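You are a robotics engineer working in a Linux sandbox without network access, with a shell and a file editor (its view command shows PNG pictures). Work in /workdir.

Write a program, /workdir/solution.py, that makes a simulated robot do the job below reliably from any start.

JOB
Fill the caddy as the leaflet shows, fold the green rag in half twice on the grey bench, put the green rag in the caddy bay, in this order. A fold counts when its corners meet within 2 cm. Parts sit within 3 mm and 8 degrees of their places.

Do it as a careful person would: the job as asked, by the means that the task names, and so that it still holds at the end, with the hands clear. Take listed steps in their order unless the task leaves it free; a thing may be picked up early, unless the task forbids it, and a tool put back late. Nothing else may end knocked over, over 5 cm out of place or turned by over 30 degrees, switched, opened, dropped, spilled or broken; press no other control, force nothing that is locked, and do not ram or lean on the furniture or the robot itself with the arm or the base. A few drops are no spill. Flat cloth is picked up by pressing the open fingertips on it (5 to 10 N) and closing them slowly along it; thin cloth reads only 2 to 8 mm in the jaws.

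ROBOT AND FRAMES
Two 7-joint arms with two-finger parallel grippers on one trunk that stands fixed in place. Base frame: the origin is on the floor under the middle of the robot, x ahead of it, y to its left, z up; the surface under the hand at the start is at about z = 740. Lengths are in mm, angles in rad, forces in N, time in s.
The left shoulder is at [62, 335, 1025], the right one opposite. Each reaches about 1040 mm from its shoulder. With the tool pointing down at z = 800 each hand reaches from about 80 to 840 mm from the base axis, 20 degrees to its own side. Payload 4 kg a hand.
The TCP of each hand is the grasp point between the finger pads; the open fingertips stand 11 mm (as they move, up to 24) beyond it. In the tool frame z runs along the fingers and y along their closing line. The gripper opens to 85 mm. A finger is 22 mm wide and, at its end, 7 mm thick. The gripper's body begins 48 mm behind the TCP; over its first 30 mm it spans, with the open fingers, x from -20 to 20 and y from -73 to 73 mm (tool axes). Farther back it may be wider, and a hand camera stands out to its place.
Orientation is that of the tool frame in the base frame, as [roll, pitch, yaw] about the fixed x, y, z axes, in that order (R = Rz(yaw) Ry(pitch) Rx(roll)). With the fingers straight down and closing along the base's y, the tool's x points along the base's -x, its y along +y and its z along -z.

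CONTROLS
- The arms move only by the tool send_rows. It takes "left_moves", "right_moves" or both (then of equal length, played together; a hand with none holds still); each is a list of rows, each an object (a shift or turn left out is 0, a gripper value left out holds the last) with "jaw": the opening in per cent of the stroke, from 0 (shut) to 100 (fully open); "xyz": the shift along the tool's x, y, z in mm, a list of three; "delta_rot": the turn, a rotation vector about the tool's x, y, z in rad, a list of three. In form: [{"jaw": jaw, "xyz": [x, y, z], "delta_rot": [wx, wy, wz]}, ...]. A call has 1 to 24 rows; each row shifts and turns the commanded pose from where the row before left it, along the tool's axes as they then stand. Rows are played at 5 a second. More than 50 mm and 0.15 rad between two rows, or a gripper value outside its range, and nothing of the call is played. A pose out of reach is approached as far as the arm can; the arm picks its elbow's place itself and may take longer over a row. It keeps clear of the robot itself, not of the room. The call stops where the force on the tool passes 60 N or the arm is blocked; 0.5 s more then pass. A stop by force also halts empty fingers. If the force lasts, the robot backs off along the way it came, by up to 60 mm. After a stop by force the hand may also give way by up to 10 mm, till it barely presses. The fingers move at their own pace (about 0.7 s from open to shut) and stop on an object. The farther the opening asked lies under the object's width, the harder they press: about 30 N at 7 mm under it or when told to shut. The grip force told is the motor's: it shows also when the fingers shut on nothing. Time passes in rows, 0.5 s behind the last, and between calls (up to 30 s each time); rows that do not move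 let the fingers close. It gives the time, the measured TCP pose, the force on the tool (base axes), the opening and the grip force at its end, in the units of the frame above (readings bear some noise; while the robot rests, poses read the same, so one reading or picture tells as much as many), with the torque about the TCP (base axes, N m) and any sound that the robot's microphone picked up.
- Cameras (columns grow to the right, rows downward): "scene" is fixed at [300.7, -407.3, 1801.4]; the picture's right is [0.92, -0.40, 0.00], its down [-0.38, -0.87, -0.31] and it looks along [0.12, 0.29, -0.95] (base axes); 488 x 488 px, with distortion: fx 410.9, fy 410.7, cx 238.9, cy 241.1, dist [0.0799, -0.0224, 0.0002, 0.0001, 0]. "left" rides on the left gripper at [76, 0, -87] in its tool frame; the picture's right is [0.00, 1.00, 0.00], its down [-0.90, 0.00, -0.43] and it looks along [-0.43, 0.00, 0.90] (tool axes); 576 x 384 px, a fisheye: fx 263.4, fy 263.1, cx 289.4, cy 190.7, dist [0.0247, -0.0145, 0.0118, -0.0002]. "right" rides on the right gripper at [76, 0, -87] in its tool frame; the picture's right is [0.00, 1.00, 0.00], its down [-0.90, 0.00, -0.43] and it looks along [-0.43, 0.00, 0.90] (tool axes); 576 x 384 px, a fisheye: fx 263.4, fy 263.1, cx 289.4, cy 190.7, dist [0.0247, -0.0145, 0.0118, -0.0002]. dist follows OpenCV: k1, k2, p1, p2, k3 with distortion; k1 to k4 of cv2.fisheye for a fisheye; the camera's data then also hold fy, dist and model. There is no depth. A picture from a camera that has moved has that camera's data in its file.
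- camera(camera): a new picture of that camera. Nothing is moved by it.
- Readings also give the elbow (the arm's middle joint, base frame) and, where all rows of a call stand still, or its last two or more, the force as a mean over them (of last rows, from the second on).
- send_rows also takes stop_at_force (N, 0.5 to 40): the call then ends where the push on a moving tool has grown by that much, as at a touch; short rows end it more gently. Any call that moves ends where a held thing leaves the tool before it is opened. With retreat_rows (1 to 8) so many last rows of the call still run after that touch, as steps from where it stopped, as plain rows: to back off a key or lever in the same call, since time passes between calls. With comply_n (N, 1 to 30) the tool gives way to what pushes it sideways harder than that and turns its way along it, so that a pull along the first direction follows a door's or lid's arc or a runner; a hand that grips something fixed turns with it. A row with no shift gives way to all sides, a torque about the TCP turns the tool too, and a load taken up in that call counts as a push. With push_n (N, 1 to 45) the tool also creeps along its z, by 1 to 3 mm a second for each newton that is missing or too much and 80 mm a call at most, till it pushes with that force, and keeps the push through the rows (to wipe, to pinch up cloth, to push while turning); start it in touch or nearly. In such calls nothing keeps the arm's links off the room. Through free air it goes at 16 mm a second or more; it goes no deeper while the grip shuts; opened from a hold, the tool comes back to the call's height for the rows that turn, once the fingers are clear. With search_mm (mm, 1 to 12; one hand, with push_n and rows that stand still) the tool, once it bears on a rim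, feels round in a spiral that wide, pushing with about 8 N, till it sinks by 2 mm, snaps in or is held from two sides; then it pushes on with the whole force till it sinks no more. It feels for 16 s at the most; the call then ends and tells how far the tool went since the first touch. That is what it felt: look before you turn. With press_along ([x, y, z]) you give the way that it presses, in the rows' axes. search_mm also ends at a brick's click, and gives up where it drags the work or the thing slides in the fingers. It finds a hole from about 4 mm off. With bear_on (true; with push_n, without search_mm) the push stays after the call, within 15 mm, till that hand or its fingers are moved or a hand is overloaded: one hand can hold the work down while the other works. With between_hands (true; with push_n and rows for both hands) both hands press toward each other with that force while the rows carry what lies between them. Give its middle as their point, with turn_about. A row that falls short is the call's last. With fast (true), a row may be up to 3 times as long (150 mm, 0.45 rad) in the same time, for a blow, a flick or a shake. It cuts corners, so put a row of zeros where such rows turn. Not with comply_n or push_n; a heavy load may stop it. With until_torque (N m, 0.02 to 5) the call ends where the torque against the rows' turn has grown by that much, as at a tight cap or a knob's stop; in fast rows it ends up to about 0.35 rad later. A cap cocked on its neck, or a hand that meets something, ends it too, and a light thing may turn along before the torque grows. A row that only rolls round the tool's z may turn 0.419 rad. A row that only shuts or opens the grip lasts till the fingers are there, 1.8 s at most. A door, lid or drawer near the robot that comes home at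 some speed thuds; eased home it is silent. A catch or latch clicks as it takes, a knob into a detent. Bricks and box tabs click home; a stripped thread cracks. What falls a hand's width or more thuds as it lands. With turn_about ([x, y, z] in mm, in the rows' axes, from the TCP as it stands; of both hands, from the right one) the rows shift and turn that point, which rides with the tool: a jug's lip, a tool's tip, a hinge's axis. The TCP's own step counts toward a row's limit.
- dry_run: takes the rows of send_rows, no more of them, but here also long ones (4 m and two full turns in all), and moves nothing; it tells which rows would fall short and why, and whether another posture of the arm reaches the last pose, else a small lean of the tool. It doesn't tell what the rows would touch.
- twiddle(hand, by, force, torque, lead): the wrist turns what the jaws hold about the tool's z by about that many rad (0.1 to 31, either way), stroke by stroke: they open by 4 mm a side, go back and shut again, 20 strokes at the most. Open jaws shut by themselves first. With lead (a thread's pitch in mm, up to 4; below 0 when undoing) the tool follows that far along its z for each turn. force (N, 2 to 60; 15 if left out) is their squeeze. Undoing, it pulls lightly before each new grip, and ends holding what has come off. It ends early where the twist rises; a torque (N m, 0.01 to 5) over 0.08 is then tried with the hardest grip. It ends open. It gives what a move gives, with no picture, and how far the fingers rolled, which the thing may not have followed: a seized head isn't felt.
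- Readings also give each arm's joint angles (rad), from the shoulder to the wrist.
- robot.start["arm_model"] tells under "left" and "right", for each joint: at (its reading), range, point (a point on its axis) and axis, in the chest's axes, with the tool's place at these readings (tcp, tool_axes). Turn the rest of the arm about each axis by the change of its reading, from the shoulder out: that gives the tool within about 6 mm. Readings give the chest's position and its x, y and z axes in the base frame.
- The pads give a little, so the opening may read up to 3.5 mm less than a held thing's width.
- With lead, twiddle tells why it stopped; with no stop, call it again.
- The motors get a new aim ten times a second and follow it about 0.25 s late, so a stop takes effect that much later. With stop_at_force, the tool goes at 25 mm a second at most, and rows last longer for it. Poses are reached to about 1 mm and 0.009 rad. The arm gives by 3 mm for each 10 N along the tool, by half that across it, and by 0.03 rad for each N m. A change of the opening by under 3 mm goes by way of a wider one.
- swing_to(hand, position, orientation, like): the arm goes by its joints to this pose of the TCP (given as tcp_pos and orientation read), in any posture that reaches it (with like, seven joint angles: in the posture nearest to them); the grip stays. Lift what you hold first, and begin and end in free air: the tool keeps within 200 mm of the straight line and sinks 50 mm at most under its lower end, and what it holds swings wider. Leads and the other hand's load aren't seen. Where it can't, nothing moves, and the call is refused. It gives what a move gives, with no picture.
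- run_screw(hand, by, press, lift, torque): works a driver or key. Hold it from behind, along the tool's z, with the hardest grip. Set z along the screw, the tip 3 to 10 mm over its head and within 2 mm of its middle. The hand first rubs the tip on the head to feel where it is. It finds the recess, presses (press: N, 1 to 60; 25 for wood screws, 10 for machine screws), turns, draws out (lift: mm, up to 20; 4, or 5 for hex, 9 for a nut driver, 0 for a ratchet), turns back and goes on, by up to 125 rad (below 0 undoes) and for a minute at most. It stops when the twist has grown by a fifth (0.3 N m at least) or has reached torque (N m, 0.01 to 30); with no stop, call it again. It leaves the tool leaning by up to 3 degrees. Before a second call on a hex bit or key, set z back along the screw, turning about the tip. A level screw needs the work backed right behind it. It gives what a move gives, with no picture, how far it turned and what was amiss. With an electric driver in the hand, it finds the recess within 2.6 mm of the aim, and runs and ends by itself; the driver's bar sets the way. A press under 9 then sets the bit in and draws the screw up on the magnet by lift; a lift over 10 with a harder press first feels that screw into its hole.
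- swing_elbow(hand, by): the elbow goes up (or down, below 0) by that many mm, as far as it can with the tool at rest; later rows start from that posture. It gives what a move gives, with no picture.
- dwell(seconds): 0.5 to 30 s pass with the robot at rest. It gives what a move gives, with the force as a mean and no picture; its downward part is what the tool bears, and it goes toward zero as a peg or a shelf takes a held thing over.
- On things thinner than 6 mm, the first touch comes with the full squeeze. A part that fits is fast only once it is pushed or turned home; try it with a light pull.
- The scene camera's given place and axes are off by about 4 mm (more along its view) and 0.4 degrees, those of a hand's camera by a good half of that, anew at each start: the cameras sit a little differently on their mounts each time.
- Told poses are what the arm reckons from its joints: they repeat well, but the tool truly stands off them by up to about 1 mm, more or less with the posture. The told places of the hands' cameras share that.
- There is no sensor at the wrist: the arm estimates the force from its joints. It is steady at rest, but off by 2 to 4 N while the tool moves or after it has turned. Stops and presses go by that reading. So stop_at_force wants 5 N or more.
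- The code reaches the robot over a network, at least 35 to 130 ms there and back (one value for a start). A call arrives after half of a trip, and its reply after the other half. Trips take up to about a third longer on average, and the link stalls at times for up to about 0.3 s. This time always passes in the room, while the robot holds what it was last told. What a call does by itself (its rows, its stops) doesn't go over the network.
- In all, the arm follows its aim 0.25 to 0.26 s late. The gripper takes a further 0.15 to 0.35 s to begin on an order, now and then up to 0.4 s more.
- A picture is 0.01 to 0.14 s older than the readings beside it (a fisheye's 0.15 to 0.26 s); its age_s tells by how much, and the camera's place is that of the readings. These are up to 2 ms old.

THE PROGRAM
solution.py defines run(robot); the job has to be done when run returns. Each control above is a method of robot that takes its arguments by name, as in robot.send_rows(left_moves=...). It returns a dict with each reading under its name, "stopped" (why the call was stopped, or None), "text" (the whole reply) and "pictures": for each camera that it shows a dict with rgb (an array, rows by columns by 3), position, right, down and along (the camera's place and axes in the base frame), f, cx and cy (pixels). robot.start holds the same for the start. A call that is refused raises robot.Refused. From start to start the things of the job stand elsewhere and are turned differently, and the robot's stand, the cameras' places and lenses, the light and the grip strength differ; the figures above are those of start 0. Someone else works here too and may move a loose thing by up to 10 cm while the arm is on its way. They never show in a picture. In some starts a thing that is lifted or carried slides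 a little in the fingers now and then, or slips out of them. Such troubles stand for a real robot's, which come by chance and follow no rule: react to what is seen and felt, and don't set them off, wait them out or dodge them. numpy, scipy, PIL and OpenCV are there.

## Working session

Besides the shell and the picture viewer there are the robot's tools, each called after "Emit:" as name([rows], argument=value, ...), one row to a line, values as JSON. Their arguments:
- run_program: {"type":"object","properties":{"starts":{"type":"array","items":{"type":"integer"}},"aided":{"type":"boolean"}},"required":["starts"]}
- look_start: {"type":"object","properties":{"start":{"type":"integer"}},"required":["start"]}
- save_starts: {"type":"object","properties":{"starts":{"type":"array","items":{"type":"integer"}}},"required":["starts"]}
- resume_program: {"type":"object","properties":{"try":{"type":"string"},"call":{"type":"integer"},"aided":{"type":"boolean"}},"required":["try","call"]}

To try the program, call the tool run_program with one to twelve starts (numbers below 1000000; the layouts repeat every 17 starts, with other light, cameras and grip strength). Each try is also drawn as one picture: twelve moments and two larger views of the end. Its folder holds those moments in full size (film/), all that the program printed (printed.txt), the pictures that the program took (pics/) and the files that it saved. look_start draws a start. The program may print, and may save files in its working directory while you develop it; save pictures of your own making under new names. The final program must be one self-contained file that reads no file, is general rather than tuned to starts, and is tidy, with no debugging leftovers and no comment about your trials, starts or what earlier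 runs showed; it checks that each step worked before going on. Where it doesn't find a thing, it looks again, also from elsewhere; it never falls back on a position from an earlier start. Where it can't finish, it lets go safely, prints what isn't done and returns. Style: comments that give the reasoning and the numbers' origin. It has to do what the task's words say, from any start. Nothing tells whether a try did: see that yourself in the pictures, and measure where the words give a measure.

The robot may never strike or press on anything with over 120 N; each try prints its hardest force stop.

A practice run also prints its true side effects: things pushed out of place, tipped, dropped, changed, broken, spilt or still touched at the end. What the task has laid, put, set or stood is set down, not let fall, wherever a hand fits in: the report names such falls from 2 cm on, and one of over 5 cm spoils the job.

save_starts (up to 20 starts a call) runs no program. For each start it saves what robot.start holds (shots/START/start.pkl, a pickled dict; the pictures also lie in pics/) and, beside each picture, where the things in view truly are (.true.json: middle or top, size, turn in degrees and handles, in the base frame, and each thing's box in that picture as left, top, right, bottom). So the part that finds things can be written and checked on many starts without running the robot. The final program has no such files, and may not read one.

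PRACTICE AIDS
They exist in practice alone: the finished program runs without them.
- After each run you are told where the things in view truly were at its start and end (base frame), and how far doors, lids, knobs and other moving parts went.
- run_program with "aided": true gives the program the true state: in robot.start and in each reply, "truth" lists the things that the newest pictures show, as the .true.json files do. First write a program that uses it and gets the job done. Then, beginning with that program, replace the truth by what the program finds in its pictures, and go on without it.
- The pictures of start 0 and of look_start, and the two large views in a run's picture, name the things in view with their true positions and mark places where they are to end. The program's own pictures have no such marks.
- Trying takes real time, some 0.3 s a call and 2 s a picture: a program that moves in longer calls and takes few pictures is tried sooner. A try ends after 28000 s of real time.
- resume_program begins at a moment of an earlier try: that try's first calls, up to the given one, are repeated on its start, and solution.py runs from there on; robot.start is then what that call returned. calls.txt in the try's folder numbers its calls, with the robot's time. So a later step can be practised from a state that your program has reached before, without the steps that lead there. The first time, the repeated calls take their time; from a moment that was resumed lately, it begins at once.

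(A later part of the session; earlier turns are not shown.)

```bash
cd /workdir/dev; wc -l *.py; cat p50_rag.py
```

```text
     1 arm.py
    15 data.py
    46 dbg.py
    21 dbg_parts.py
    44 dbg_rag.py
     4 ed.py
    10 env.py
    36 fake.py
    28 layouts.py
    13 lg.py
    16 mont.py
   199 p10_geom.py
   360 p20_motion.py
   239 p30_sight.py
   188 p35_things.py
   211 p38_site.py
   330 p40_parts.py
   748 p50_rag.py
   178 r2.py
    46 replay.py
    19 state.py
    14 sum.py
    30 t_drag.py
    14 t_fold2.py
    33 t_guard.py
     6 t_parts.py
    21 t_rag.py
    20 t_scoop.py
    11 t_site.py
    10 t_stow.py
    27 t_survey.py
    22 tops.py
    26 util.py
     1 var.py
  2987 total


# ---------------------------------------------------------- seeing the rag

# The rag's print: six cells a side, each a green field and then a pale line, so
# that one of any two opposite edges ends in a pale hem.
RAG, CELL, LINE = 297.0, 49.5, 7.0


def tints(view):
    """Log ratios green/red and green/blue, zero on grey things, and log brightness."""
    rgb = cv2.GaussianBlur(view.rgb.astype(np.float32), (0, 0), 0.7) + 6
    red, green, blue = np.moveaxis(np.log(rgb), 2, 0)
    a, b = green - red, green - blue
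    grey = (np.abs(a) < 0.22) & (np.abs(b) < 0.25) & (rgb[..., 1] > 60)
    return a - np.median(a[grey]), b - np.median(b[grey]), green


class Corner:
    """One of the rag's own corners, with its edges ahead and back along the outline."""

    def __init__(self, p, ahead, back):
        self.p, self.ahead, self.back = p, ahead, back


class Sheet:
    """The rag as one picture shows it, mapped onto the surface under it."""

    def __init__(self, view, z=BENCH + 2):
        self.view, self.z = view, z
        self.rgb = view.rgb.astype(np.float32)
        self.green = np.minimum(*tints(view)[:2])
        origin = np.array([100.0, -600.0, z])
        x, y = np.meshgrid(np.arange(900.0), np.arange(1400.0), indexing="ij")
        green = self.read(self.green, origin + np.dstack([x, y, 0 * x]))
        core = cv2.erode((green > 0.14).astype(np.uint8), np.ones((9, 9))) > 0
        if core.sum() < 800:
            raise Trouble("the rag is not in view")
        self.level = float(np.median(green[core]))
        mask = cv2.morphologyEx((green > 0.45 * self.level).astype(np.uint8), cv2.MORPH_OPEN,
                                np.ones((3, 3)))
        mask = cv2.morphologyEx(mask, cv2.MORPH_CLOSE,  # bridges the pale lines
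                                cv2.getStructuringElement(cv2.MORPH_ELLIPSE, (21, 21)))
        line = max(cv2.findContours(mask, cv2.RETR_EXTERNAL, cv2.CHAIN_APPROX_NONE)[0],
                   key=cv2.contourArea)
        self.area = cv2.contourArea(line)
        self.origin, self.mask = origin, cv2.drawContours(0 * mask, [line], 0, 1, -1)
        rows, columns = np.nonzero(self.mask[::2, ::2])
        self.points = origin + 2.0 * np.column_stack([rows, columns, 0 * rows])
        self.middle = self.points.mean(0)
        ring = ndimage.gaussian_filter1d(line[:, 0, ::-1].astype(float), 1.5, axis=0, mode="wrap")
        if cv2.contourArea(ring.astype(np.float32), True) < 0:
            ring = ring[::-1]
        ring = np.vstack([ring, ring[:1]])
        run = np.append(0, np.cumsum(np.linalg.norm(np.diff(ring, axis=0), axis=1)))
        at = np.arange(0, run[-1], 2.0)  # anticlockwise, a point every 2 mm
        self.outline = origin + np.column_stack([np.interp(at, run, ring[:, 0]),
                                                 np.interp(at, run, ring[:, 1]), 0 * at])

    @property
    def cut_off(self):
        """Whether it runs out of the picture or under a hand."""
        beyond = self.outline + 0.08 * (self.outline - self.middle)
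        return (self.read(self.view.clear, beyond) < 0.5).mean() > 0.06

    def read(self, image, points):
        return sample(image, self.view.project(points))

    def profile(self, image, p, u, steps, half_width):
        """Values at p + steps * u, as the median over a band across u."""
        across = np.arange(-half_width, half_width + 1, 2.0)[:, None, None] * np.cross(UP, u)
        return np.median(self.read(image, p + np.asarray(steps)[:, None] * u + across), axis=0)

    def along(self, i):
        return self.outline[np.asarray(i) % len(self.outline)]

    def end(self, u):
        """The farthest point along u, and the way into the cloth from there."""
        p = self.outline[np.argmax(self.outline @ u)]
        near = self.points[np.linalg.norm(self.points - p, axis=1) < 55]
        return p, unit(near.mean(0) - p)

    def corners(self):
        """Square bends of the outline where the print starts as it does at an edge."""
        def edge(i, j):
            points = self.along(np.arange(i, j, np.sign(j - i)))
            _, spread, axes = np.linalg.svd(points - points.mean(0), full_matrices=False)
            way = axes[0] * np.sign(axes[0] @ (points[-1] - points[0]))
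            return points.mean(0), way, spread[1] / np.sqrt(len(points))

        def cell(p, u, v):
            g = self.profile(self.green, p + 22 * u, v, np.arange(64.0), 15)
            return (min(g[6:35].min(), g[55:].max()) - g[39:52].min()) / max(np.median(g[6:35]), 0.05)

        i = np.arange(len(self.outline))
        a, b = self.along(i + 12) - self.outline, self.along(i - 12) - self.outline
        inner = np.arctan2(np.cross(a, b)[:, 2], (a * b).sum(1)) % (2 * np.pi)
        found = []
        for k in i[(inner == ndimage.minimum_filter1d(inner, 15, mode="wrap")) & (inner < 2.1)]:
            (p, u, bent_u), (q, v, bent_v) = edge(k + 3, k + 26), edge(k - 3, k - 26)
            if abs(u @ v) > 0.35 or max(bent_u, bent_v) > 2.2:
                continue
            p = p + u * np.linalg.solve(np.column_stack([u, -v])[:2], (q - p)[:2])[0]
            if min(cell(p, u, v), cell(p, v, u)) > 0.35 and norm(p - self.outline[k]) < 9:
                found.append(Corner(p, u, v))
        return found

    def covers(self, points):
        return sample(self.mask, (np.asarray(points) - self.origin)[..., 1::-1]) > 0

    def runs(self):
        """Stretches of the outline that follow a thread, as (first, last) index.

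        There the pale lines meet the outline squarely and a cell apart.
        """
        count = len(self.outline)
        i = np.arange(count)
        tangent = self.along(i + 8) - self.along(i - 8)
        tangent /= np.linalg.norm(tangent, axis=1)[:, None]
        depth = np.arange(5, 34, 4.0)[:, None]
        bands = np.array([self.read(self.green, self.outline[:, None] + depth * way[:, None])
                          for way in np.cross(UP, tangent) + np.multiply.outer([0, -0.17, 0.17], tangent)])
        pale, field = bands.max(2).min(0), np.median(bands[0], axis=1)
        beside = np.minimum(np.roll(field, 7), np.roll(field, -7))
        lines = i[(pale == ndimage.minimum_filter1d(pale, 21, mode="wrap")) & (pale < 0.72 * beside)
                  & (beside > 0.6 * self.level)]

        def linked(a, b):
            chord = self.along(b) - self.along(a)
            return (abs(norm(chord) - CELL) < 9 and (b - a) % count < 32
                    and min(unit(chord) @ tangent[a], unit(chord) @ tangent[b]) > 0.95)

        def reach(a, step):
            beyond = self.along(a + step * np.arange(26)) - self.along(a)
            straight = np.abs(np.cross(beyond, tangent[a % count])[:, 2]) < 4 + np.arange(26) / 8
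            return a + step * (np.argmin(np.append(straight, False)) - 1)

        links = {a: b for a, b in zip(lines, np.roll(lines, -1)) if linked(a, b)}
        found = []
        for first in set(links) - set(links.values()):
            last = first
            while last in links:
                last = links[last]
            found.append((reach(first, -1), reach(first + (last - first) % count, 1)))
        return found

    def inset(self, i, step, ridge):
        """The first place from outline point i on where a pinch has both fingers on the cloth."""
        inward = np.cross(UP, ridge)
        fingers = np.array([way * 26 * inward + x * ridge for way in (-1, 1) for x in (-8, 8)])
        for k in range(9, 40):
            p = self.along(i + step * k) + 32 * inward
            if self.covers(p + fingers).all():
                return p
        return None

    def pale_line(self, p, u, within=9):
        """The middle of the pale line that crosses the way u near p, or None."""
        steps = np.arange(-within - 6, within + 6.1, 0.5)
        g = ndimage.gaussian_filter1d(self.profile(self.green, p, u, steps, 14), 3)
        k = int(np.argmin(g))
        if abs(steps[k]) > within or g[k] > 0.72 * min(g[:k].max(), g[k:].max()):
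            return None
        return p + steps[k] * u

    def border(self, p, u, half_width=14):
        """Where the green ends on the way u from p, a point within 40 mm of that edge."""
        steps = np.arange(-40, 40, 0.5)
        g = self.profile(self.green, p, u, steps, half_width)
        green = np.nonzero(g > 0.62 * self.level)[0]
        if not len(green):
            raise Trouble("the rag's edge is not where its outline is")
        return p + steps[green.max()] * u

    def near_corner(self, guess, out, n):
        """The green's corner near a guess, where an end facing `out` meets the edge facing -n."""
        p, q = self.border(guess + 35 * n, out, 24), self.border(guess - 35 * out, -n, 24)
        return p + n * ((q - p) @ n)

    def colours(self):
        """The print's pale and its green."""
        rgb = self.read(self.rgb, self.points)
        return np.array([np.median(rgb[rgb[:, 0] >= np.percentile(rgb[:, 0], 90)], axis=0),
                         np.median(rgb, axis=0)])

    def rim(self, p, u):
        """Where the cloth ends on the way u from p: a pale hem may lie outside the green."""
        border, steps = self.border(p, u, 12), np.arange(0, 20, 0.5)
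        rgb = self.profile(self.rgb, border, u, steps, 12)
        ground = rgb[-8:].mean(0)
        cloth = np.linalg.lstsq((self.colours - ground).T, (rgb - ground).T, rcond=None)[0].sum(0)
        return border + steps[np.argmax(cloth < 0.5)] * u

    def hemmed(self, a, b):
        """Whether the edge that runs anticlockwise from a to b ends in a pale hem."""
        out = np.cross(unit(b - a), UP)
        widths = [(self.rim(p, out) - self.border(p, out, 12)) @ out for p in np.linspace(a, b, 14)[2:-2]]
        return np.percentile(widths, 60) > 0.6 * LINE

    def breadth(self, p, u):
        """How broad the folded cloth is along u through p, a point midway."""
        return float((self.rim(p + RAG / 4 * u, u) - self.rim(p - RAG / 4 * u, -u)) @ u)

    def rectangle(self):
        """Middle, long axis, the two side lengths and the share of it that is green."""
        middle, size, angle = cv2.minAreaRect(self.outline[:, :2].astype(np.float32))
        axis = heading(np.radians(angle) + (np.pi / 2 if size[1] > size[0] else 0))
        return at_height(middle, self.z), axis, max(size), min(size), self.area / np.prod(size)

    def midline(self, first, last):
        """Ends of the middle line that runs beside a stretch of the outline.

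        None unless that is a whole free edge and the cloth is flat to well beyond
        the line: full width, square corners and the printed lines at their pitch.
        """
        if last - first < 125:
            return None
        edge = self.along(np.arange(first + 8, last - 7))
        e = unit(edge[-20:].mean(0) - edge[:20].mean(0))
        n = np.cross(UP, e)
        local = (self.points - edge.mean(0)) @ np.column_stack([e, n])
        low, high = np.percentile(local[(local[:, 1] > 20) & (local[:, 1] < 200), 0], [0.5, 99.5])
        covered = ((local > [low, 0]) & (local < [high, 220])).all(1).sum() * 4 / ((high - low) * 220)
        if abs(high - low - (RAG - LINE)) > 13 or covered < 0.93:
            return None
        a, b = (edge.mean(0) + x * e for x in (low, high))
        hem = self.hemmed(a, b)
        ends = []
        for corner, out in ((a, -e), (b, e)):
            cut = ((self.near_corner(corner, out, n) - self.outline) @ unit(out - n)).min()
            p = self.border(corner - 27 * out, -n) - LINE / 2 * n
            # Neither a corner that is tucked under nor a deep far flap would drop open.
            if cut > 5 or not self.covers([p + 235 * n]).all():
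                return None
            for _ in range(3):
                p = self.pale_line(p + CELL * n, n, 6)
                if p is None:
                    return None
            # The middle is one border of the third line: the one away from the hem.
            ends.append(self.rim(p + 20 * n, out) - n * (20 + (LINE if hem else -LINE) / 2))
        return ends if abs(norm(ends[1] - ends[0]) - RAG) < 16 else None


# -------------------------------------------------------- handling the rag

class Hold:
    """A pinch at a point: the fingertips slide and raise a pleat along `ridge`."""

    WIDTH = 48.0

    def __init__(self, hand, p, ridge, tilt=np.zeros(3)):
        self.hand, self.p = hand, p
        side = angle_of(ridge)
        self.side = side + np.pi * (abs(wrap(side - hand.bearing(p))) > 2.5)
        self.leaning = {"along": self.side, "tilt": tilt}

        def place(R):  # a leaning fingertip touches with a corner, 11 mm off its middle
            return p + 4 * UP - R @ [-11 * np.clip(R[2, 0] / 0.15, -1, 1), 0, finger_length(self.WIDTH)]

        self.down = Goal(*hand.least_lean(place, self.side, **self.leaning), speed=60)

    def approach(self, height):
        return [self.hand.tip_at(self.p + height * UP, self.side, jaw=self.WIDTH, tilt=self.leaning["tilt"]),
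                self.hand.tip_at(self.p + 30 * UP, self.side, **self.leaning), self.down]


class RagWork:
    """Spreads the rag, folds it twice and lays it in the bay."""

    PLEAT = 24.0  # half of a pinch's opening stands between the pads
    # So far the cloth juts over the bench's side to be gripped. In a crease the inner
    # layers end a centimetre short of the outer ones, so a crease must jut farther.
    JUT, CREASE_JUT = 24.0, 38.0
    INSET = 23.0  # from the cloth's side to the middle of a pad that is wholly on it
    ROUNDS = 20
    # Jaw readings: a layer squeezes to 1.1 mm, and a pleat or a folded edge has two.
    HELD, FIRM, FOURFOLD = 1.4, 1.8, 3.8
    GROUND = ("bench", "bay", "next table")

    def __init__(self, rig, site):
        self.rig, self.site = rig, site
        self.left, self.right = rig.hands
        self.rounds = 0  # counts the fresh beginnings, so that each differs from the last
        self.tries = 0  # how often it may yet be hung from its near edge

    # The free part of the bench: left of the caddy, and not too near the left shoulder.
    near = property(lambda self: max(self.site.front + 35, 330))
    low = property(lambda self: self.site.caddy.left)
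    high = property(lambda self: self.site.left)
    mid = property(lambda self: min(self.low + 235, (self.low + self.high) / 2 + 5))
    # In front of the bench, where cloth can hang; the robot's own stand ends at x = 165.
< truncated lines 328-494 >
...  """Set down whatever the hands hold, on the free part of the bench, and lift them clear."""
        print(f"trying again: {trouble}")
        left, right = self.left, self.right
        aloft = [hand for hand in (right, left) if 0.5 < hand.width < 15 and hand.tip[2] > BENCH + 40]
        if len(aloft) == 2:
            with contextlib.suppress(Trouble):
                span = max(norm(left.tip - right.tip) - 10, 88)
                self.abreast(span, (self.near + 230, self.lane(span), 20, 150))
                aloft = []
        for hand in self.rig.hands:
            if hand not in aloft[-1:]:
                hand.grip(36)
        for hand in aloft[-1:]:
            with contextlib.suppress(Trouble):
                self.site.retreat(but=hand)
                down = np.array([self.near + 200, self.mid, BENCH + 30])
                hand.travel(hand.tip_at(down + [-120, 0, 300], hand.bearing(down)))
                hand.go(hand.tip_at(down, speed=150))
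            hand.grip(36)
        self.site.retreat()

    # -- spreading

    def ends(self, sheet):
        """Choices for one pinch of the left hand: corners first, then ends, then anywhere."""
        turns = 2.4 * (self.rounds + np.arange(8))  # the golden angle spreads them evenly
        ends = [(c.p, unit(c.ahead + c.back)) for c in sheet.corners()][self.rounds % 3:]
        for p, inward in ends + [sheet.end(heading(angle)) for angle in turns]:
            yield [(self.left, p + 32 * inward, -inward)]
        for p, angle in zip(np.random.default_rng(self.rounds).permutation(sheet.points), np.arange(60)):
            yield [(self.left, p, heading(angle))]

    def draw_out(self, choices):
        """Hang the rag from the left hand and draw it over the bench's front edge.

        Gives the way in which it was drawn; the hand still holds.
        """
        left, front = self.left, self.site.front
        if not self.take(choices, self.FIRM):
            raise Trouble("the hand finds no place to take the rag")
        # The rag hangs up to 390 mm long; the narrower the bench, the more it is drawn ahead.
        aside = min(335, self.high - self.low - 100)
        run = np.array([max(np.sqrt(450 ** 2 - aside ** 2), self.near + 250 - front), aside, 0])
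        edge, brink = (np.array([x, self.low + 60, BENCH]) for x in (front, self.brink))
        over, side = np.array([self.near + 110, self.mid, 960]), angle_of(run)
        if left.tip[1] < self.low + 20:  # it must not be dragged through the caddy
            over[2] = BENCH + 420
            lift = [left.shifted(60 * UP, 100), left.tip_at(at_height(left.tip, over[2]))]
        else:
            lift = [left.shifted(30 * UP + 30 * unit(over - left.tip), 100)]
        left.go(*lift, left.tip_at(over), left.tip_at(edge + [110, 40, 400], side), touching=self.GROUND)
        if left.width < self.HELD:
            raise Trouble("the rag slipped")
        if self.over_edge():
            left.go(left.tip_at(brink + 390 * UP, side), left.tip_at(brink + 150 * UP, side, 240),
                    left.tip_at(edge + 0.25 * run + 80 * UP, side), left.tip_at(edge + run + 25 * UP, side))
        else:
            left.go(left.tip_at(edge + 0.05 * run + 385 * UP, side), left.tip_at(edge + 0.4 * run + 300 * UP, side),
                    left.tip_at(edge + run + 25 * UP, side, 170))
        return unit(run)

    def over_edge(self):
        return True

    def tail(self, sheet, way):
        """Choices for the left hand at the end that has trailed."""
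        tip, inward = sheet.end(-way)
        for angle in (0, 0.6, -0.6, np.pi):
            yield [(self.left, tip + 32 * inward, turn(UP * angle) @ -inward)]

    def beside_tail(self, sheet, way):
        """Choices for the right hand near the trailing corner, those well off the diagonal first."""
        tip, inward = sheet.end(-way)
        for (deep, wide), sign, turned in itertools.product(
                ((80, 42), (70, 34), (58, 24), (45, 12), (32, 0)), (1, -1), (0, -0.5, 0.5)):
            p = tip + deep * inward + sign * wide * np.cross(inward, UP)
            ridge = heading(angle_of(way) + turned)
            if not wide or sheet.covers(p + np.outer([-28, 28], np.cross(UP, ridge))).all():
                yield [(self.right, p, ridge)]

    def apex(self, sheet):
        """Choices for the right hand at the corner that has trailed from the left hand's."""
        tip, inward = sheet.end(-AHEAD)
        edge = unit((self.left.tip - tip) * [1, 1, 0])
        place = tip + 22 * edge + 30 * np.cross(edge, UP) * np.sign(np.cross(edge, UP) @ inward)
        for angle, lean in ((0, 0), (0.4, 0), (0.8, 0.3), (1.3, 0.3)):
            ridge = turn(UP * angle) @ edge
            yield [(self.right, place, ridge, toward(ridge, lean))]

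    def open_up(self, sheet):
        """Get two neighbouring corners into the hands and lay the rag down from them.

        Whatever hangs lowest is a corner, and it trails last when the rag is laid
        down. So hanging it from anywhere yields a corner for the left hand. Hung
        taut between that and a place beside the opposite corner, the rag makes two
        flaps of unequal length; the longer one's tip is a neighbouring corner.
        """
        left, right = self.left, self.right
        choices = self.ends(sheet)
        if sheet.middle[1] < self.low + 60:
            self.make_room(600)
        for _ in range(4):
            way = self.draw_out(choices)
            sheet = self.look_down(right, *(left.tip - 270 * way)[:2], 400, 0.6)
            if (left.tip - sheet.end(-way)[0]) @ way > RAG + 10:  # longer than a side: a diagonal
                break
            self.make_room(170)
            self.let_go(left)
            choices = itertools.chain(self.tail(sheet, way), self.ends(sheet))
        else:
            return
        if self.take(self.beside_tail(sheet, way)):
            self.lay_out()
            self.let_go(right)
            if self.take(self.apex(self.look_down(right, self.near + 130, right.tip[1] + 60, 360, 0.6))):
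                self.lay_out()
        self.let_go(*[hand for hand in self.rig.hands if hand.width < 20])

    @staticmethod
    def near_runs(sheet):
        """The outline's straight stretches that face the robot, the longest first."""
        for first, last in sorted(sheet.runs(), key=lambda run: run[0] - run[1]):
            e = unit(sheet.along(last) - sheet.along(first))
            if e[1] < -0.6:
                yield first, last, e

    def edge_holds(self, sheet):
        """Choices of pinches at both ends of the near edge."""
        for first, last, e in self.near_runs(sheet):
            a, b = sheet.inset(first, 1, e), sheet.inset(last, -1, e)
            if last - first > 85 and a is not None and b is not None:
                yield from self.across(a, b)

    def middle_holds(self, sheet):
        """Choices of pinches at both ends of the middle line, if the cloth is flat."""
        for first, last, e in self.near_runs(sheet):
            ends = sheet.midline(first, last)
            if ends:
                yield from self.across(ends[0] + self.INSET * e, ends[1] - self.INSET * e)

    def spread(self):
        """Work the rag flat, till the hands hold its middle line.

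        Once it is open, some tries are spent on hanging it from the edge that
        has trailed: each lets the folds along the other edge drop out.
        """
        while self.rounds < self.ROUNDS:
            sheet = self.find()
            if self.take(self.middle_holds(sheet)):
                return
            self.tries -= 1
            if self.tries >= 0 and self.take(self.edge_holds(sheet)):
                self.lay_out()
                self.let_go(self.left, self.right)
            else:
                self.rounds, self.tries = self.rounds + 1, 5
                self.open_up(sheet)
        raise Trouble("the rag could not be spread")

    # -- folding

    def fold_once(self):
        """Lift the flat cloth by its middle line: the halves hang side by side."""
        self.tries, hang = 0, RAG / 2 - self.PLEAT
        self.lay_out(hang, self.site.front + 55 + hang, self.high + self.JUT - self.INSET)
        self.let_go(self.left, self.right, sweep=2 * UP + 40 * AHEAD, width=26)

    def half(self):
        """The once-folded rag: sheet, middle, and the way along the crease."""
        sheet = self.see(self.site.front + 130, self.high - 100, 300, room=600)
        middle, axis, long, short, filled = sheet.rectangle()
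        e = axis * np.sign(axis[1])
        if not (RAG - 35 < long < RAG + 10 and RAG / 2 - 16 < short < RAG / 2 + 11 and filled > 0.87):
            raise Trouble(f"the first fold came out {long:.0f} by {short:.0f} mm")
        self.breadths = [sheet.breadth(middle + x * e, np.cross(UP, e)) for x in (-115, 0, 90)]
        return sheet, middle, e

    def take_overhang(self, edge, out, jut):
        """Grip the cloth that juts over the bench at `edge`, one finger from below.

        On the bench a fingertip rides over the lowest layer; here it gets under all.
        """
        left, side, width = self.left, angle_of(np.cross(out, UP)), 80.0
        origin = at_height(edge + out * (self.high - edge[1]) / out[1], BENCH)

        def goal(y, z, width, speed):  # for the tip of the lower pad
            pad = origin + y * out + z * UP
            pose = left.least_lean(lambda R: pad - R @ [0, -width / 2, finger_length(width)], side,
                                   along=side, tilt=toward(-out, 0.9))
            return Goal(*pose, jaw=width, speed=speed)

        under = max(-0.8 * jut - 18, -48)  # the slanted pad then passes beneath the cloth's edge
        left.go(goal(jut + 22, 170, width, 200), goal(jut + 22, 30, width, 200),
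                goal(jut + 22, under, width, 100))
        left.go(goal(7, under, width, 50), goal(5, 2, width, 50),
                *[goal(5, 2, w, 50) for w in np.linspace(width, 0, 11)[1:]], touching=["bench"])
        left.grip(0)
        if left.width < self.HELD:
            raise Trouble("the fingers missed the rag's end")

    def rolled(self, point, way, roll, side, speed=90):
        """The goal for the left fingertips at a point, with the wrist tipped along a way."""
        return self.left.tip_at(point, side, speed, along=side, tilt=toward(-way, roll))

    def fold_again(self):
        """Carry the half's left end over onto the right one.

        It is first drawn out so far that the new crease comes to jut over the
        bench's side: only there can all four layers be gripped as they lie.
        """
        left = self.left
        sheet, middle, e = self.half()
        n = np.cross(e, UP)  # from the free edges to the crease
        free, taken = (sheet.near_corner(middle + way * RAG / 2 * e - RAG / 4 * n, way * e, n) for way in (-1, 1))
        # The pale hem lies outside the green that was measured, at one end or the other.
        hem = LINE * sheet.hemmed(free + 5 * n, free + 115 * n)
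        self.take_overhang(taken + 48 * n, e, RAG - hem - (self.high - (free + 48 * n)[1]) / e[1])
        side, across, length = left.side, (left.tip - taken) @ n, (left.tip - free) @ e + hem
        origin = at_height(left.tip + e * (self.high - left.tip[1]) / e[1], BENCH)

        def at(y, z, roll, speed=90):
            return self.rolled(origin + y * e + z * UP, e, roll, side, speed)

        drawn = length - RAG / 2 + self.CREASE_JUT + 6  # cloth between the bench's side and the fingers
        left.go(at(15, 35, 0.7), at(0.7 * drawn, 0.66 * drawn, 0.3), at(72, 120, 0.1),
                at(self.CREASE_JUT + 6, 120, 0.0), touching=["bench"])
        free = Sheet(left.look()).near_corner(origin + (drawn - length) * e - across * n, -e, n)
        origin = at_height(free, BENCH) + across * n + (RAG - length - hem) * e
        left.go(at(88, 100, -0.3), at(38, 62, -0.8), at(6, 36, -0.9), at(-LAST, 19, -0.9), touching=["bench"])
        self.slip_off(left)

    def quarter(self, sheet):
        """Middle and axis of the twice-folded rag.

        Corners that miss each other by 2 cm widen its outline by half of that.
        """
        middle, axis, long, short, filled = sheet.rectangle()
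        breadths = [sheet.breadth(middle + x * np.cross(UP, u), u)
                    for u in (axis, np.cross(UP, axis)) for x in (-CELL, CELL)]
        self.breadths = breadths
        if not (short > RAG / 2 - 14 and long < RAG / 2 + 11 and filled > 0.88 and max(breadths) < RAG / 2 + 8):
            raise Trouble(f"the folded rag measures {max(long, *breadths):.0f} by {short:.0f} mm")
        return middle, axis

    # -- stowing

    def bay_goals(self, hang):
        """The way down behind the bay's wall, over it and across the bay, the rag trailing."""
        caddy = self.site.caddy
        ways = sorted((heading(caddy.yaw + k * np.pi / 2) for k in (1, -1)), key=lambda u: -u @ heading(0.4))
        stops = [(-125, hang + 45), (-125, hang + 12), (-85, hang + 5), (-40, hang - 22), (15, 48),
                 (hang - RAG / 4 - 14, 15)]
        for way in ways:
            with contextlib.suppress(Blocked):
                side = angle_of(way) - np.pi / 2
                goals = [self.rolled(caddy.bay + x * way + z * UP, way, 0.0, side) for x, z in stops]
                if min(self.rig.gap({self.left: self.left.balls(goal.p, goal.R, 32, laden=False)}, ["bay"])[0]
                       for goal in goals) > 3:
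                    return way, goals
        raise Trouble("the hand does not fit into the bay")

    def stow(self):
        """Take the folded rag by its last crease and lay it in the bay."""
        left = self.left
        sheet = self.see(self.site.front + 130, self.high - 50, 280, room=600, z=BENCH + 5)
        middle, axis = self.quarter(sheet)
        out = max((axis, -axis, np.cross(UP, axis), np.cross(axis, UP)), key=lambda u: u[1])
        end = sheet.border(middle - RAG / 4 * out, -out, 40)
        crease = end + RAG / 2 * out  # it droops, and so seems nearer in the picture
        self.take_overhang(crease, out, crease[1] - self.high)
        hang = (left.tip - end) @ out
        left.go(self.rolled(left.tip + 55 * UP, out, 0.6, left.side),
                left.tip_at(left.tip + 170 * UP - 50 * out), left.tip_at(left.tip + 300 * UP - 120 * out),
                touching=["bench"])
        way, goals = self.bay_goals(hang)
        left.load = np.array([(x, 0, Hand.SHUT + hang - 22, 22) for x in range(-60, 61, 30)], float)
        try:
            left.travel(goals[0])
        finally:
            left.load = np.empty((0, 4))
        self.rig.wait(1.0)
        left.go(*goals[1:], touching=["bay"])
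        self.let_go(left, sweep=36 * way + 24 * UP)

    def check_stowed(self):
        caddy = self.site.caddy
        sheet = Sheet(self.left.view(caddy.bay, 270, (0.0, -0.7, 0.7)), caddy.bay[2] + 5)
        if not caddy.covers(sheet.outline, 4).all():
            raise Trouble("the rag is not all in the bay")
        self.quarter(sheet)
```

```bash
cd /workdir/dev; sed -n 325,497p p50_rag.py
```

```text
            with contextlib.suppress(Trouble):
                sheet = self.see(x, y, 510, 170 + max(self.mid - y, 0))
                if sheet.cut_off:
                    x, y = sheet.middle[:2]
                    with contextlib.suppress(Trouble):
                        sheet = self.see(max(x, self.near + 60), y, 510, 170 + max(self.mid - y, 0))
                return sheet
        raise Trouble("the rag is nowhere to be seen")

    def holds(self, choice):
        """Holds for (hand, place, ridge, tilt), on the bench or in the bay; raises Blocked if unfit."""
        holds = []
        for hand, p, *way in choice:
            on_table = p[0] > self.site.front + 275 and p[1] < self.high + 150
            if p[0] < self.site.front + 25 or (p[1] > self.high - 25 and not on_table):
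                raise Blocked("there is no bench under the fingers")
            holds.append(Hold(hand, at_height(p, BENCH + Caddy.FLOOR * self.site.caddy.covers(p)), *way))
        return holds

    def approach(self, holds):
        height = 220 if max(hold.hand.tip[2] for hold in holds) > BENCH + 120 else 45
        return self.rig.rows({hold.hand: hold.approach(height) for hold in holds}, self.GROUND)

    def pinch(self, holds, push):
        """Close on the cloth and lift it a little."""
        rig, hands = self.rig, [hold.hand for hold in holds]
        stopped = rig.send(self.approach(holds))
        if stopped:
            raise Trouble(stopped)
        closing = [{"jaw": 100 * width / Hand.STROKE} for width in (*np.linspace(Hold.WIDTH, 0, 9), 0)]
        rig.send(dict.fromkeys(hands, closing[:1] * 3), push_n=push)
        rig.send(dict.fromkeys(hands, closing), push_n=push)
        rig.send(rig.rows({hand: [hand.shifted(18 * UP, 70)] for hand in hands}, list(self.site.solids)))
        rig.send(dict.fromkeys(hands, [{"jaw": 0}]))

    def take(self, choices, firm=HELD):
        """Pinch at the first choice that the hands can reach; tells whether there was one.

        A miss is tried again with more push, within the 5 to 10 N that the task tells.
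        """
        for choice in choices:
            with contextlib.suppress(Blocked):
                holds = self.holds(choice)
                self.approach(holds)
                break
        else:
            return False
        self.pinch(holds, 6.5)
        for hold, push in itertools.product(holds, (8, 9.5)):
            if hold.hand.width < firm:
                hold.hand.grip(Hold.WIDTH)
                self.pinch([hold], push)
        if min(hold.hand.width for hold in holds) < firm:
            raise Trouble("the fingers missed the cloth")
        return True

    def let_go(self, *hands, sweep=2 * UP, width=32):
        """Open and rise; a sweep first tips a standing crease over."""
        self.rig.send({hand: [{"jaw": 100 * width / Hand.STROKE}] for hand in hands})
        self.rig.go({hand: [hand.shifted(sweep, 80), hand.shifted(sweep + 70 * UP)] for hand in hands},
                    touching=self.GROUND)

    def slip_off(self, hand):
        """Open a little and draw a slanted hand back from under the cloth."""
        hand.grip(13)
        back = -40 * hand.R[:, 2]
        hand.go(hand.shifted(back, 50), hand.shifted(back + 60 * UP), touching=self.GROUND)

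    @staticmethod
    def apart(span):
        """The lean that keeps the hands' bodies clear of each other at a span."""
        return float(np.interp(span, [90, 200], [0.36, 0.0]))

    def across(self, a, b):
        """The choice, if any, of pinches for both hands at two points with the pleats on their line.

        The left arm can reach over the right one, but not the other way round.
        """
        a, b = sorted((a, b), key=lambda p: -p @ heading(1.0))
        e, lean = unit(a - b), self.apart(norm(a - b))
        if e @ heading(1.0) > 0.2 and norm(a - b) > 90:
            yield (self.left, a, e, toward(-e, lean)), (self.right, b, e, toward(e, lean))

    def abreast(self, span, *places):
        """Both hands, `span` apart across the robot, with their middle through (x, y, height, speed).

        From where they stand they wheel round their middle, so the span is kept.
        """
        left, right = self.left, self.right
        stops = [(np.array([x, y, BENCH + z]), np.pi / 2, speed) for x, y, z, speed in places]
        middle, angle = (left.tip + right.tip) / 2, angle_of(left.tip - right.tip)
        for t in np.linspace(1, 0, int(abs(angle - np.pi / 2) / 0.4) + 2)[1:-1]:
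            stops.insert(0, (middle + t * (stops[-len(places)][0] - middle),
                             angle + t * (np.pi / 2 - angle), places[0][3]))
        self.rig.go({hand: [hand.tip_at(p + way * span / 2 * heading(side), side, speed,
                                        tilt=toward(-way * heading(side), self.apart(span)))
                            for p, side, speed in stops]
                     for hand, way in ((left, 1), (right, -1))}, touching=self.GROUND)

    def lane(self, span):
        """The y at which two hands so far apart work clear of the caddy."""
        return max(self.mid, self.low + 50 + span / 2)

    def lay_out(self, hang=245.0, end=None, left_at=None):
        """Lift what both hands hold, draw it taut and lay it down trailing, the hands at x = `end`.

        Cloth that lands on the bench gets its lower edge rolled under. So it is
        let down in front of the bench and drawn up over the edge, which combs it flat.
        """
        rig, left, right, front = self.rig, self.left, self.right, self.site.front
        span = max(norm(left.tip - right.tip) - 10, 88)
        rig.go({hand: [hand.shifted(70 * UP, 150)] for hand in rig.hands}, touching=self.GROUND)
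        self.abreast(span, (self.near + 50, self.lane(span), hang + 55, 200))
        pull = [{"xyz": (left.R.T @ LEFT * 10).tolist()}] * int((430 - span) / 10 + 1)
        taut = rig.send({left: pull}, stop_at_force=PULL)
        span = max(norm(left.tip - right.tip) - 7, 88)
        if not taut or min(left.width, right.width) < 0.6:
            raise Trouble("the rag slipped")
        last = self.lane(span) if left_at is None else left_at - span / 2
        if self.swing():
            self.abreast(span, (self.near + 50, self.lane(span), hang + 55, 200))
            rig.send({hand: [{"xyz": (hand.R.T @ AHEAD * step).tolist()} for step in (75, 75, -75, -75) * 2]
                      for hand in rig.hands}, fast=True)
        # Where the bench stands close, the left arm's foot is in the right hand's way.
        for x, y in itertools.product(self.brink + np.array([0, 25, 90]), np.linspace(last, self.low + 40 + span / 2, 5)):
            with contextlib.suppress(Blocked):
                return self.abreast(span, (x, y, hang + 40, 180), (x, y, hang + 25, 25), (x, y, max(hang - 130, 65), 180),
                                    (x + 90, y + (last - y) / 3, 55, 160), (end or self.near + 275, last, 13, 160))
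        raise Trouble("the hands find no way to lay the rag down")

    def swing(self):
        return False

    def recover(self, trouble):
        """Set down whatever the hands hold, on the free part of the bench, and lift them clear."""
        print(f"trying again: {trouble}")
        left, right = self.left, self.right
        aloft = [hand for hand in (right, left) if 0.5 < hand.width < 15 and hand.tip[2] > BENCH + 40]
        if len(aloft) == 2:
            with contextlib.suppress(Trouble):
                span = max(norm(left.tip - right.tip) - 10, 88)
                self.abreast(span, (self.near + 230, self.lane(span), 20, 150))
                aloft = []
        for hand in self.rig.hands:
            if hand not in aloft[-1:]:
                hand.grip(36)
        for hand in aloft[-1:]:
            with contextlib.suppress(Trouble):
                self.site.retreat(but=hand)
                down = np.array([self.near + 200, self.mid, BENCH + 30])
                hand.travel(hand.tip_at(down + [-120, 0, 300], hand.bearing(down)))
                hand.go(hand.tip_at(down, speed=150))
            hand.grip(36)
        self.site.retreat()

    # -- spreading

    def ends(self, sheet):
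        """Choices for one pinch of the left hand: corners first, then ends, then anywhere."""
        turns = 2.4 * (self.rounds + np.arange(8))  # the golden angle spreads them evenly
        ends = [(c.p, unit(c.ahead + c.back)) for c in sheet.corners()][self.rounds % 3:]
        for p, inward in ends + [sheet.end(heading(angle)) for angle in turns]:
            yield [(self.left, p + 32 * inward, -inward)]
        for p, angle in zip(np.random.default_rng(self.rounds).permutation(sheet.points), np.arange(60)):
            yield [(self.left, p, heading(angle))]

    def draw_out(self, choices):
        """Hang the rag from the left hand and draw it over the bench's front edge.

        Gives the way in which it was drawn; the hand still holds.
        """
        left, front = self.left, self.site.front
        if not self.take(choices, self.FIRM):
```

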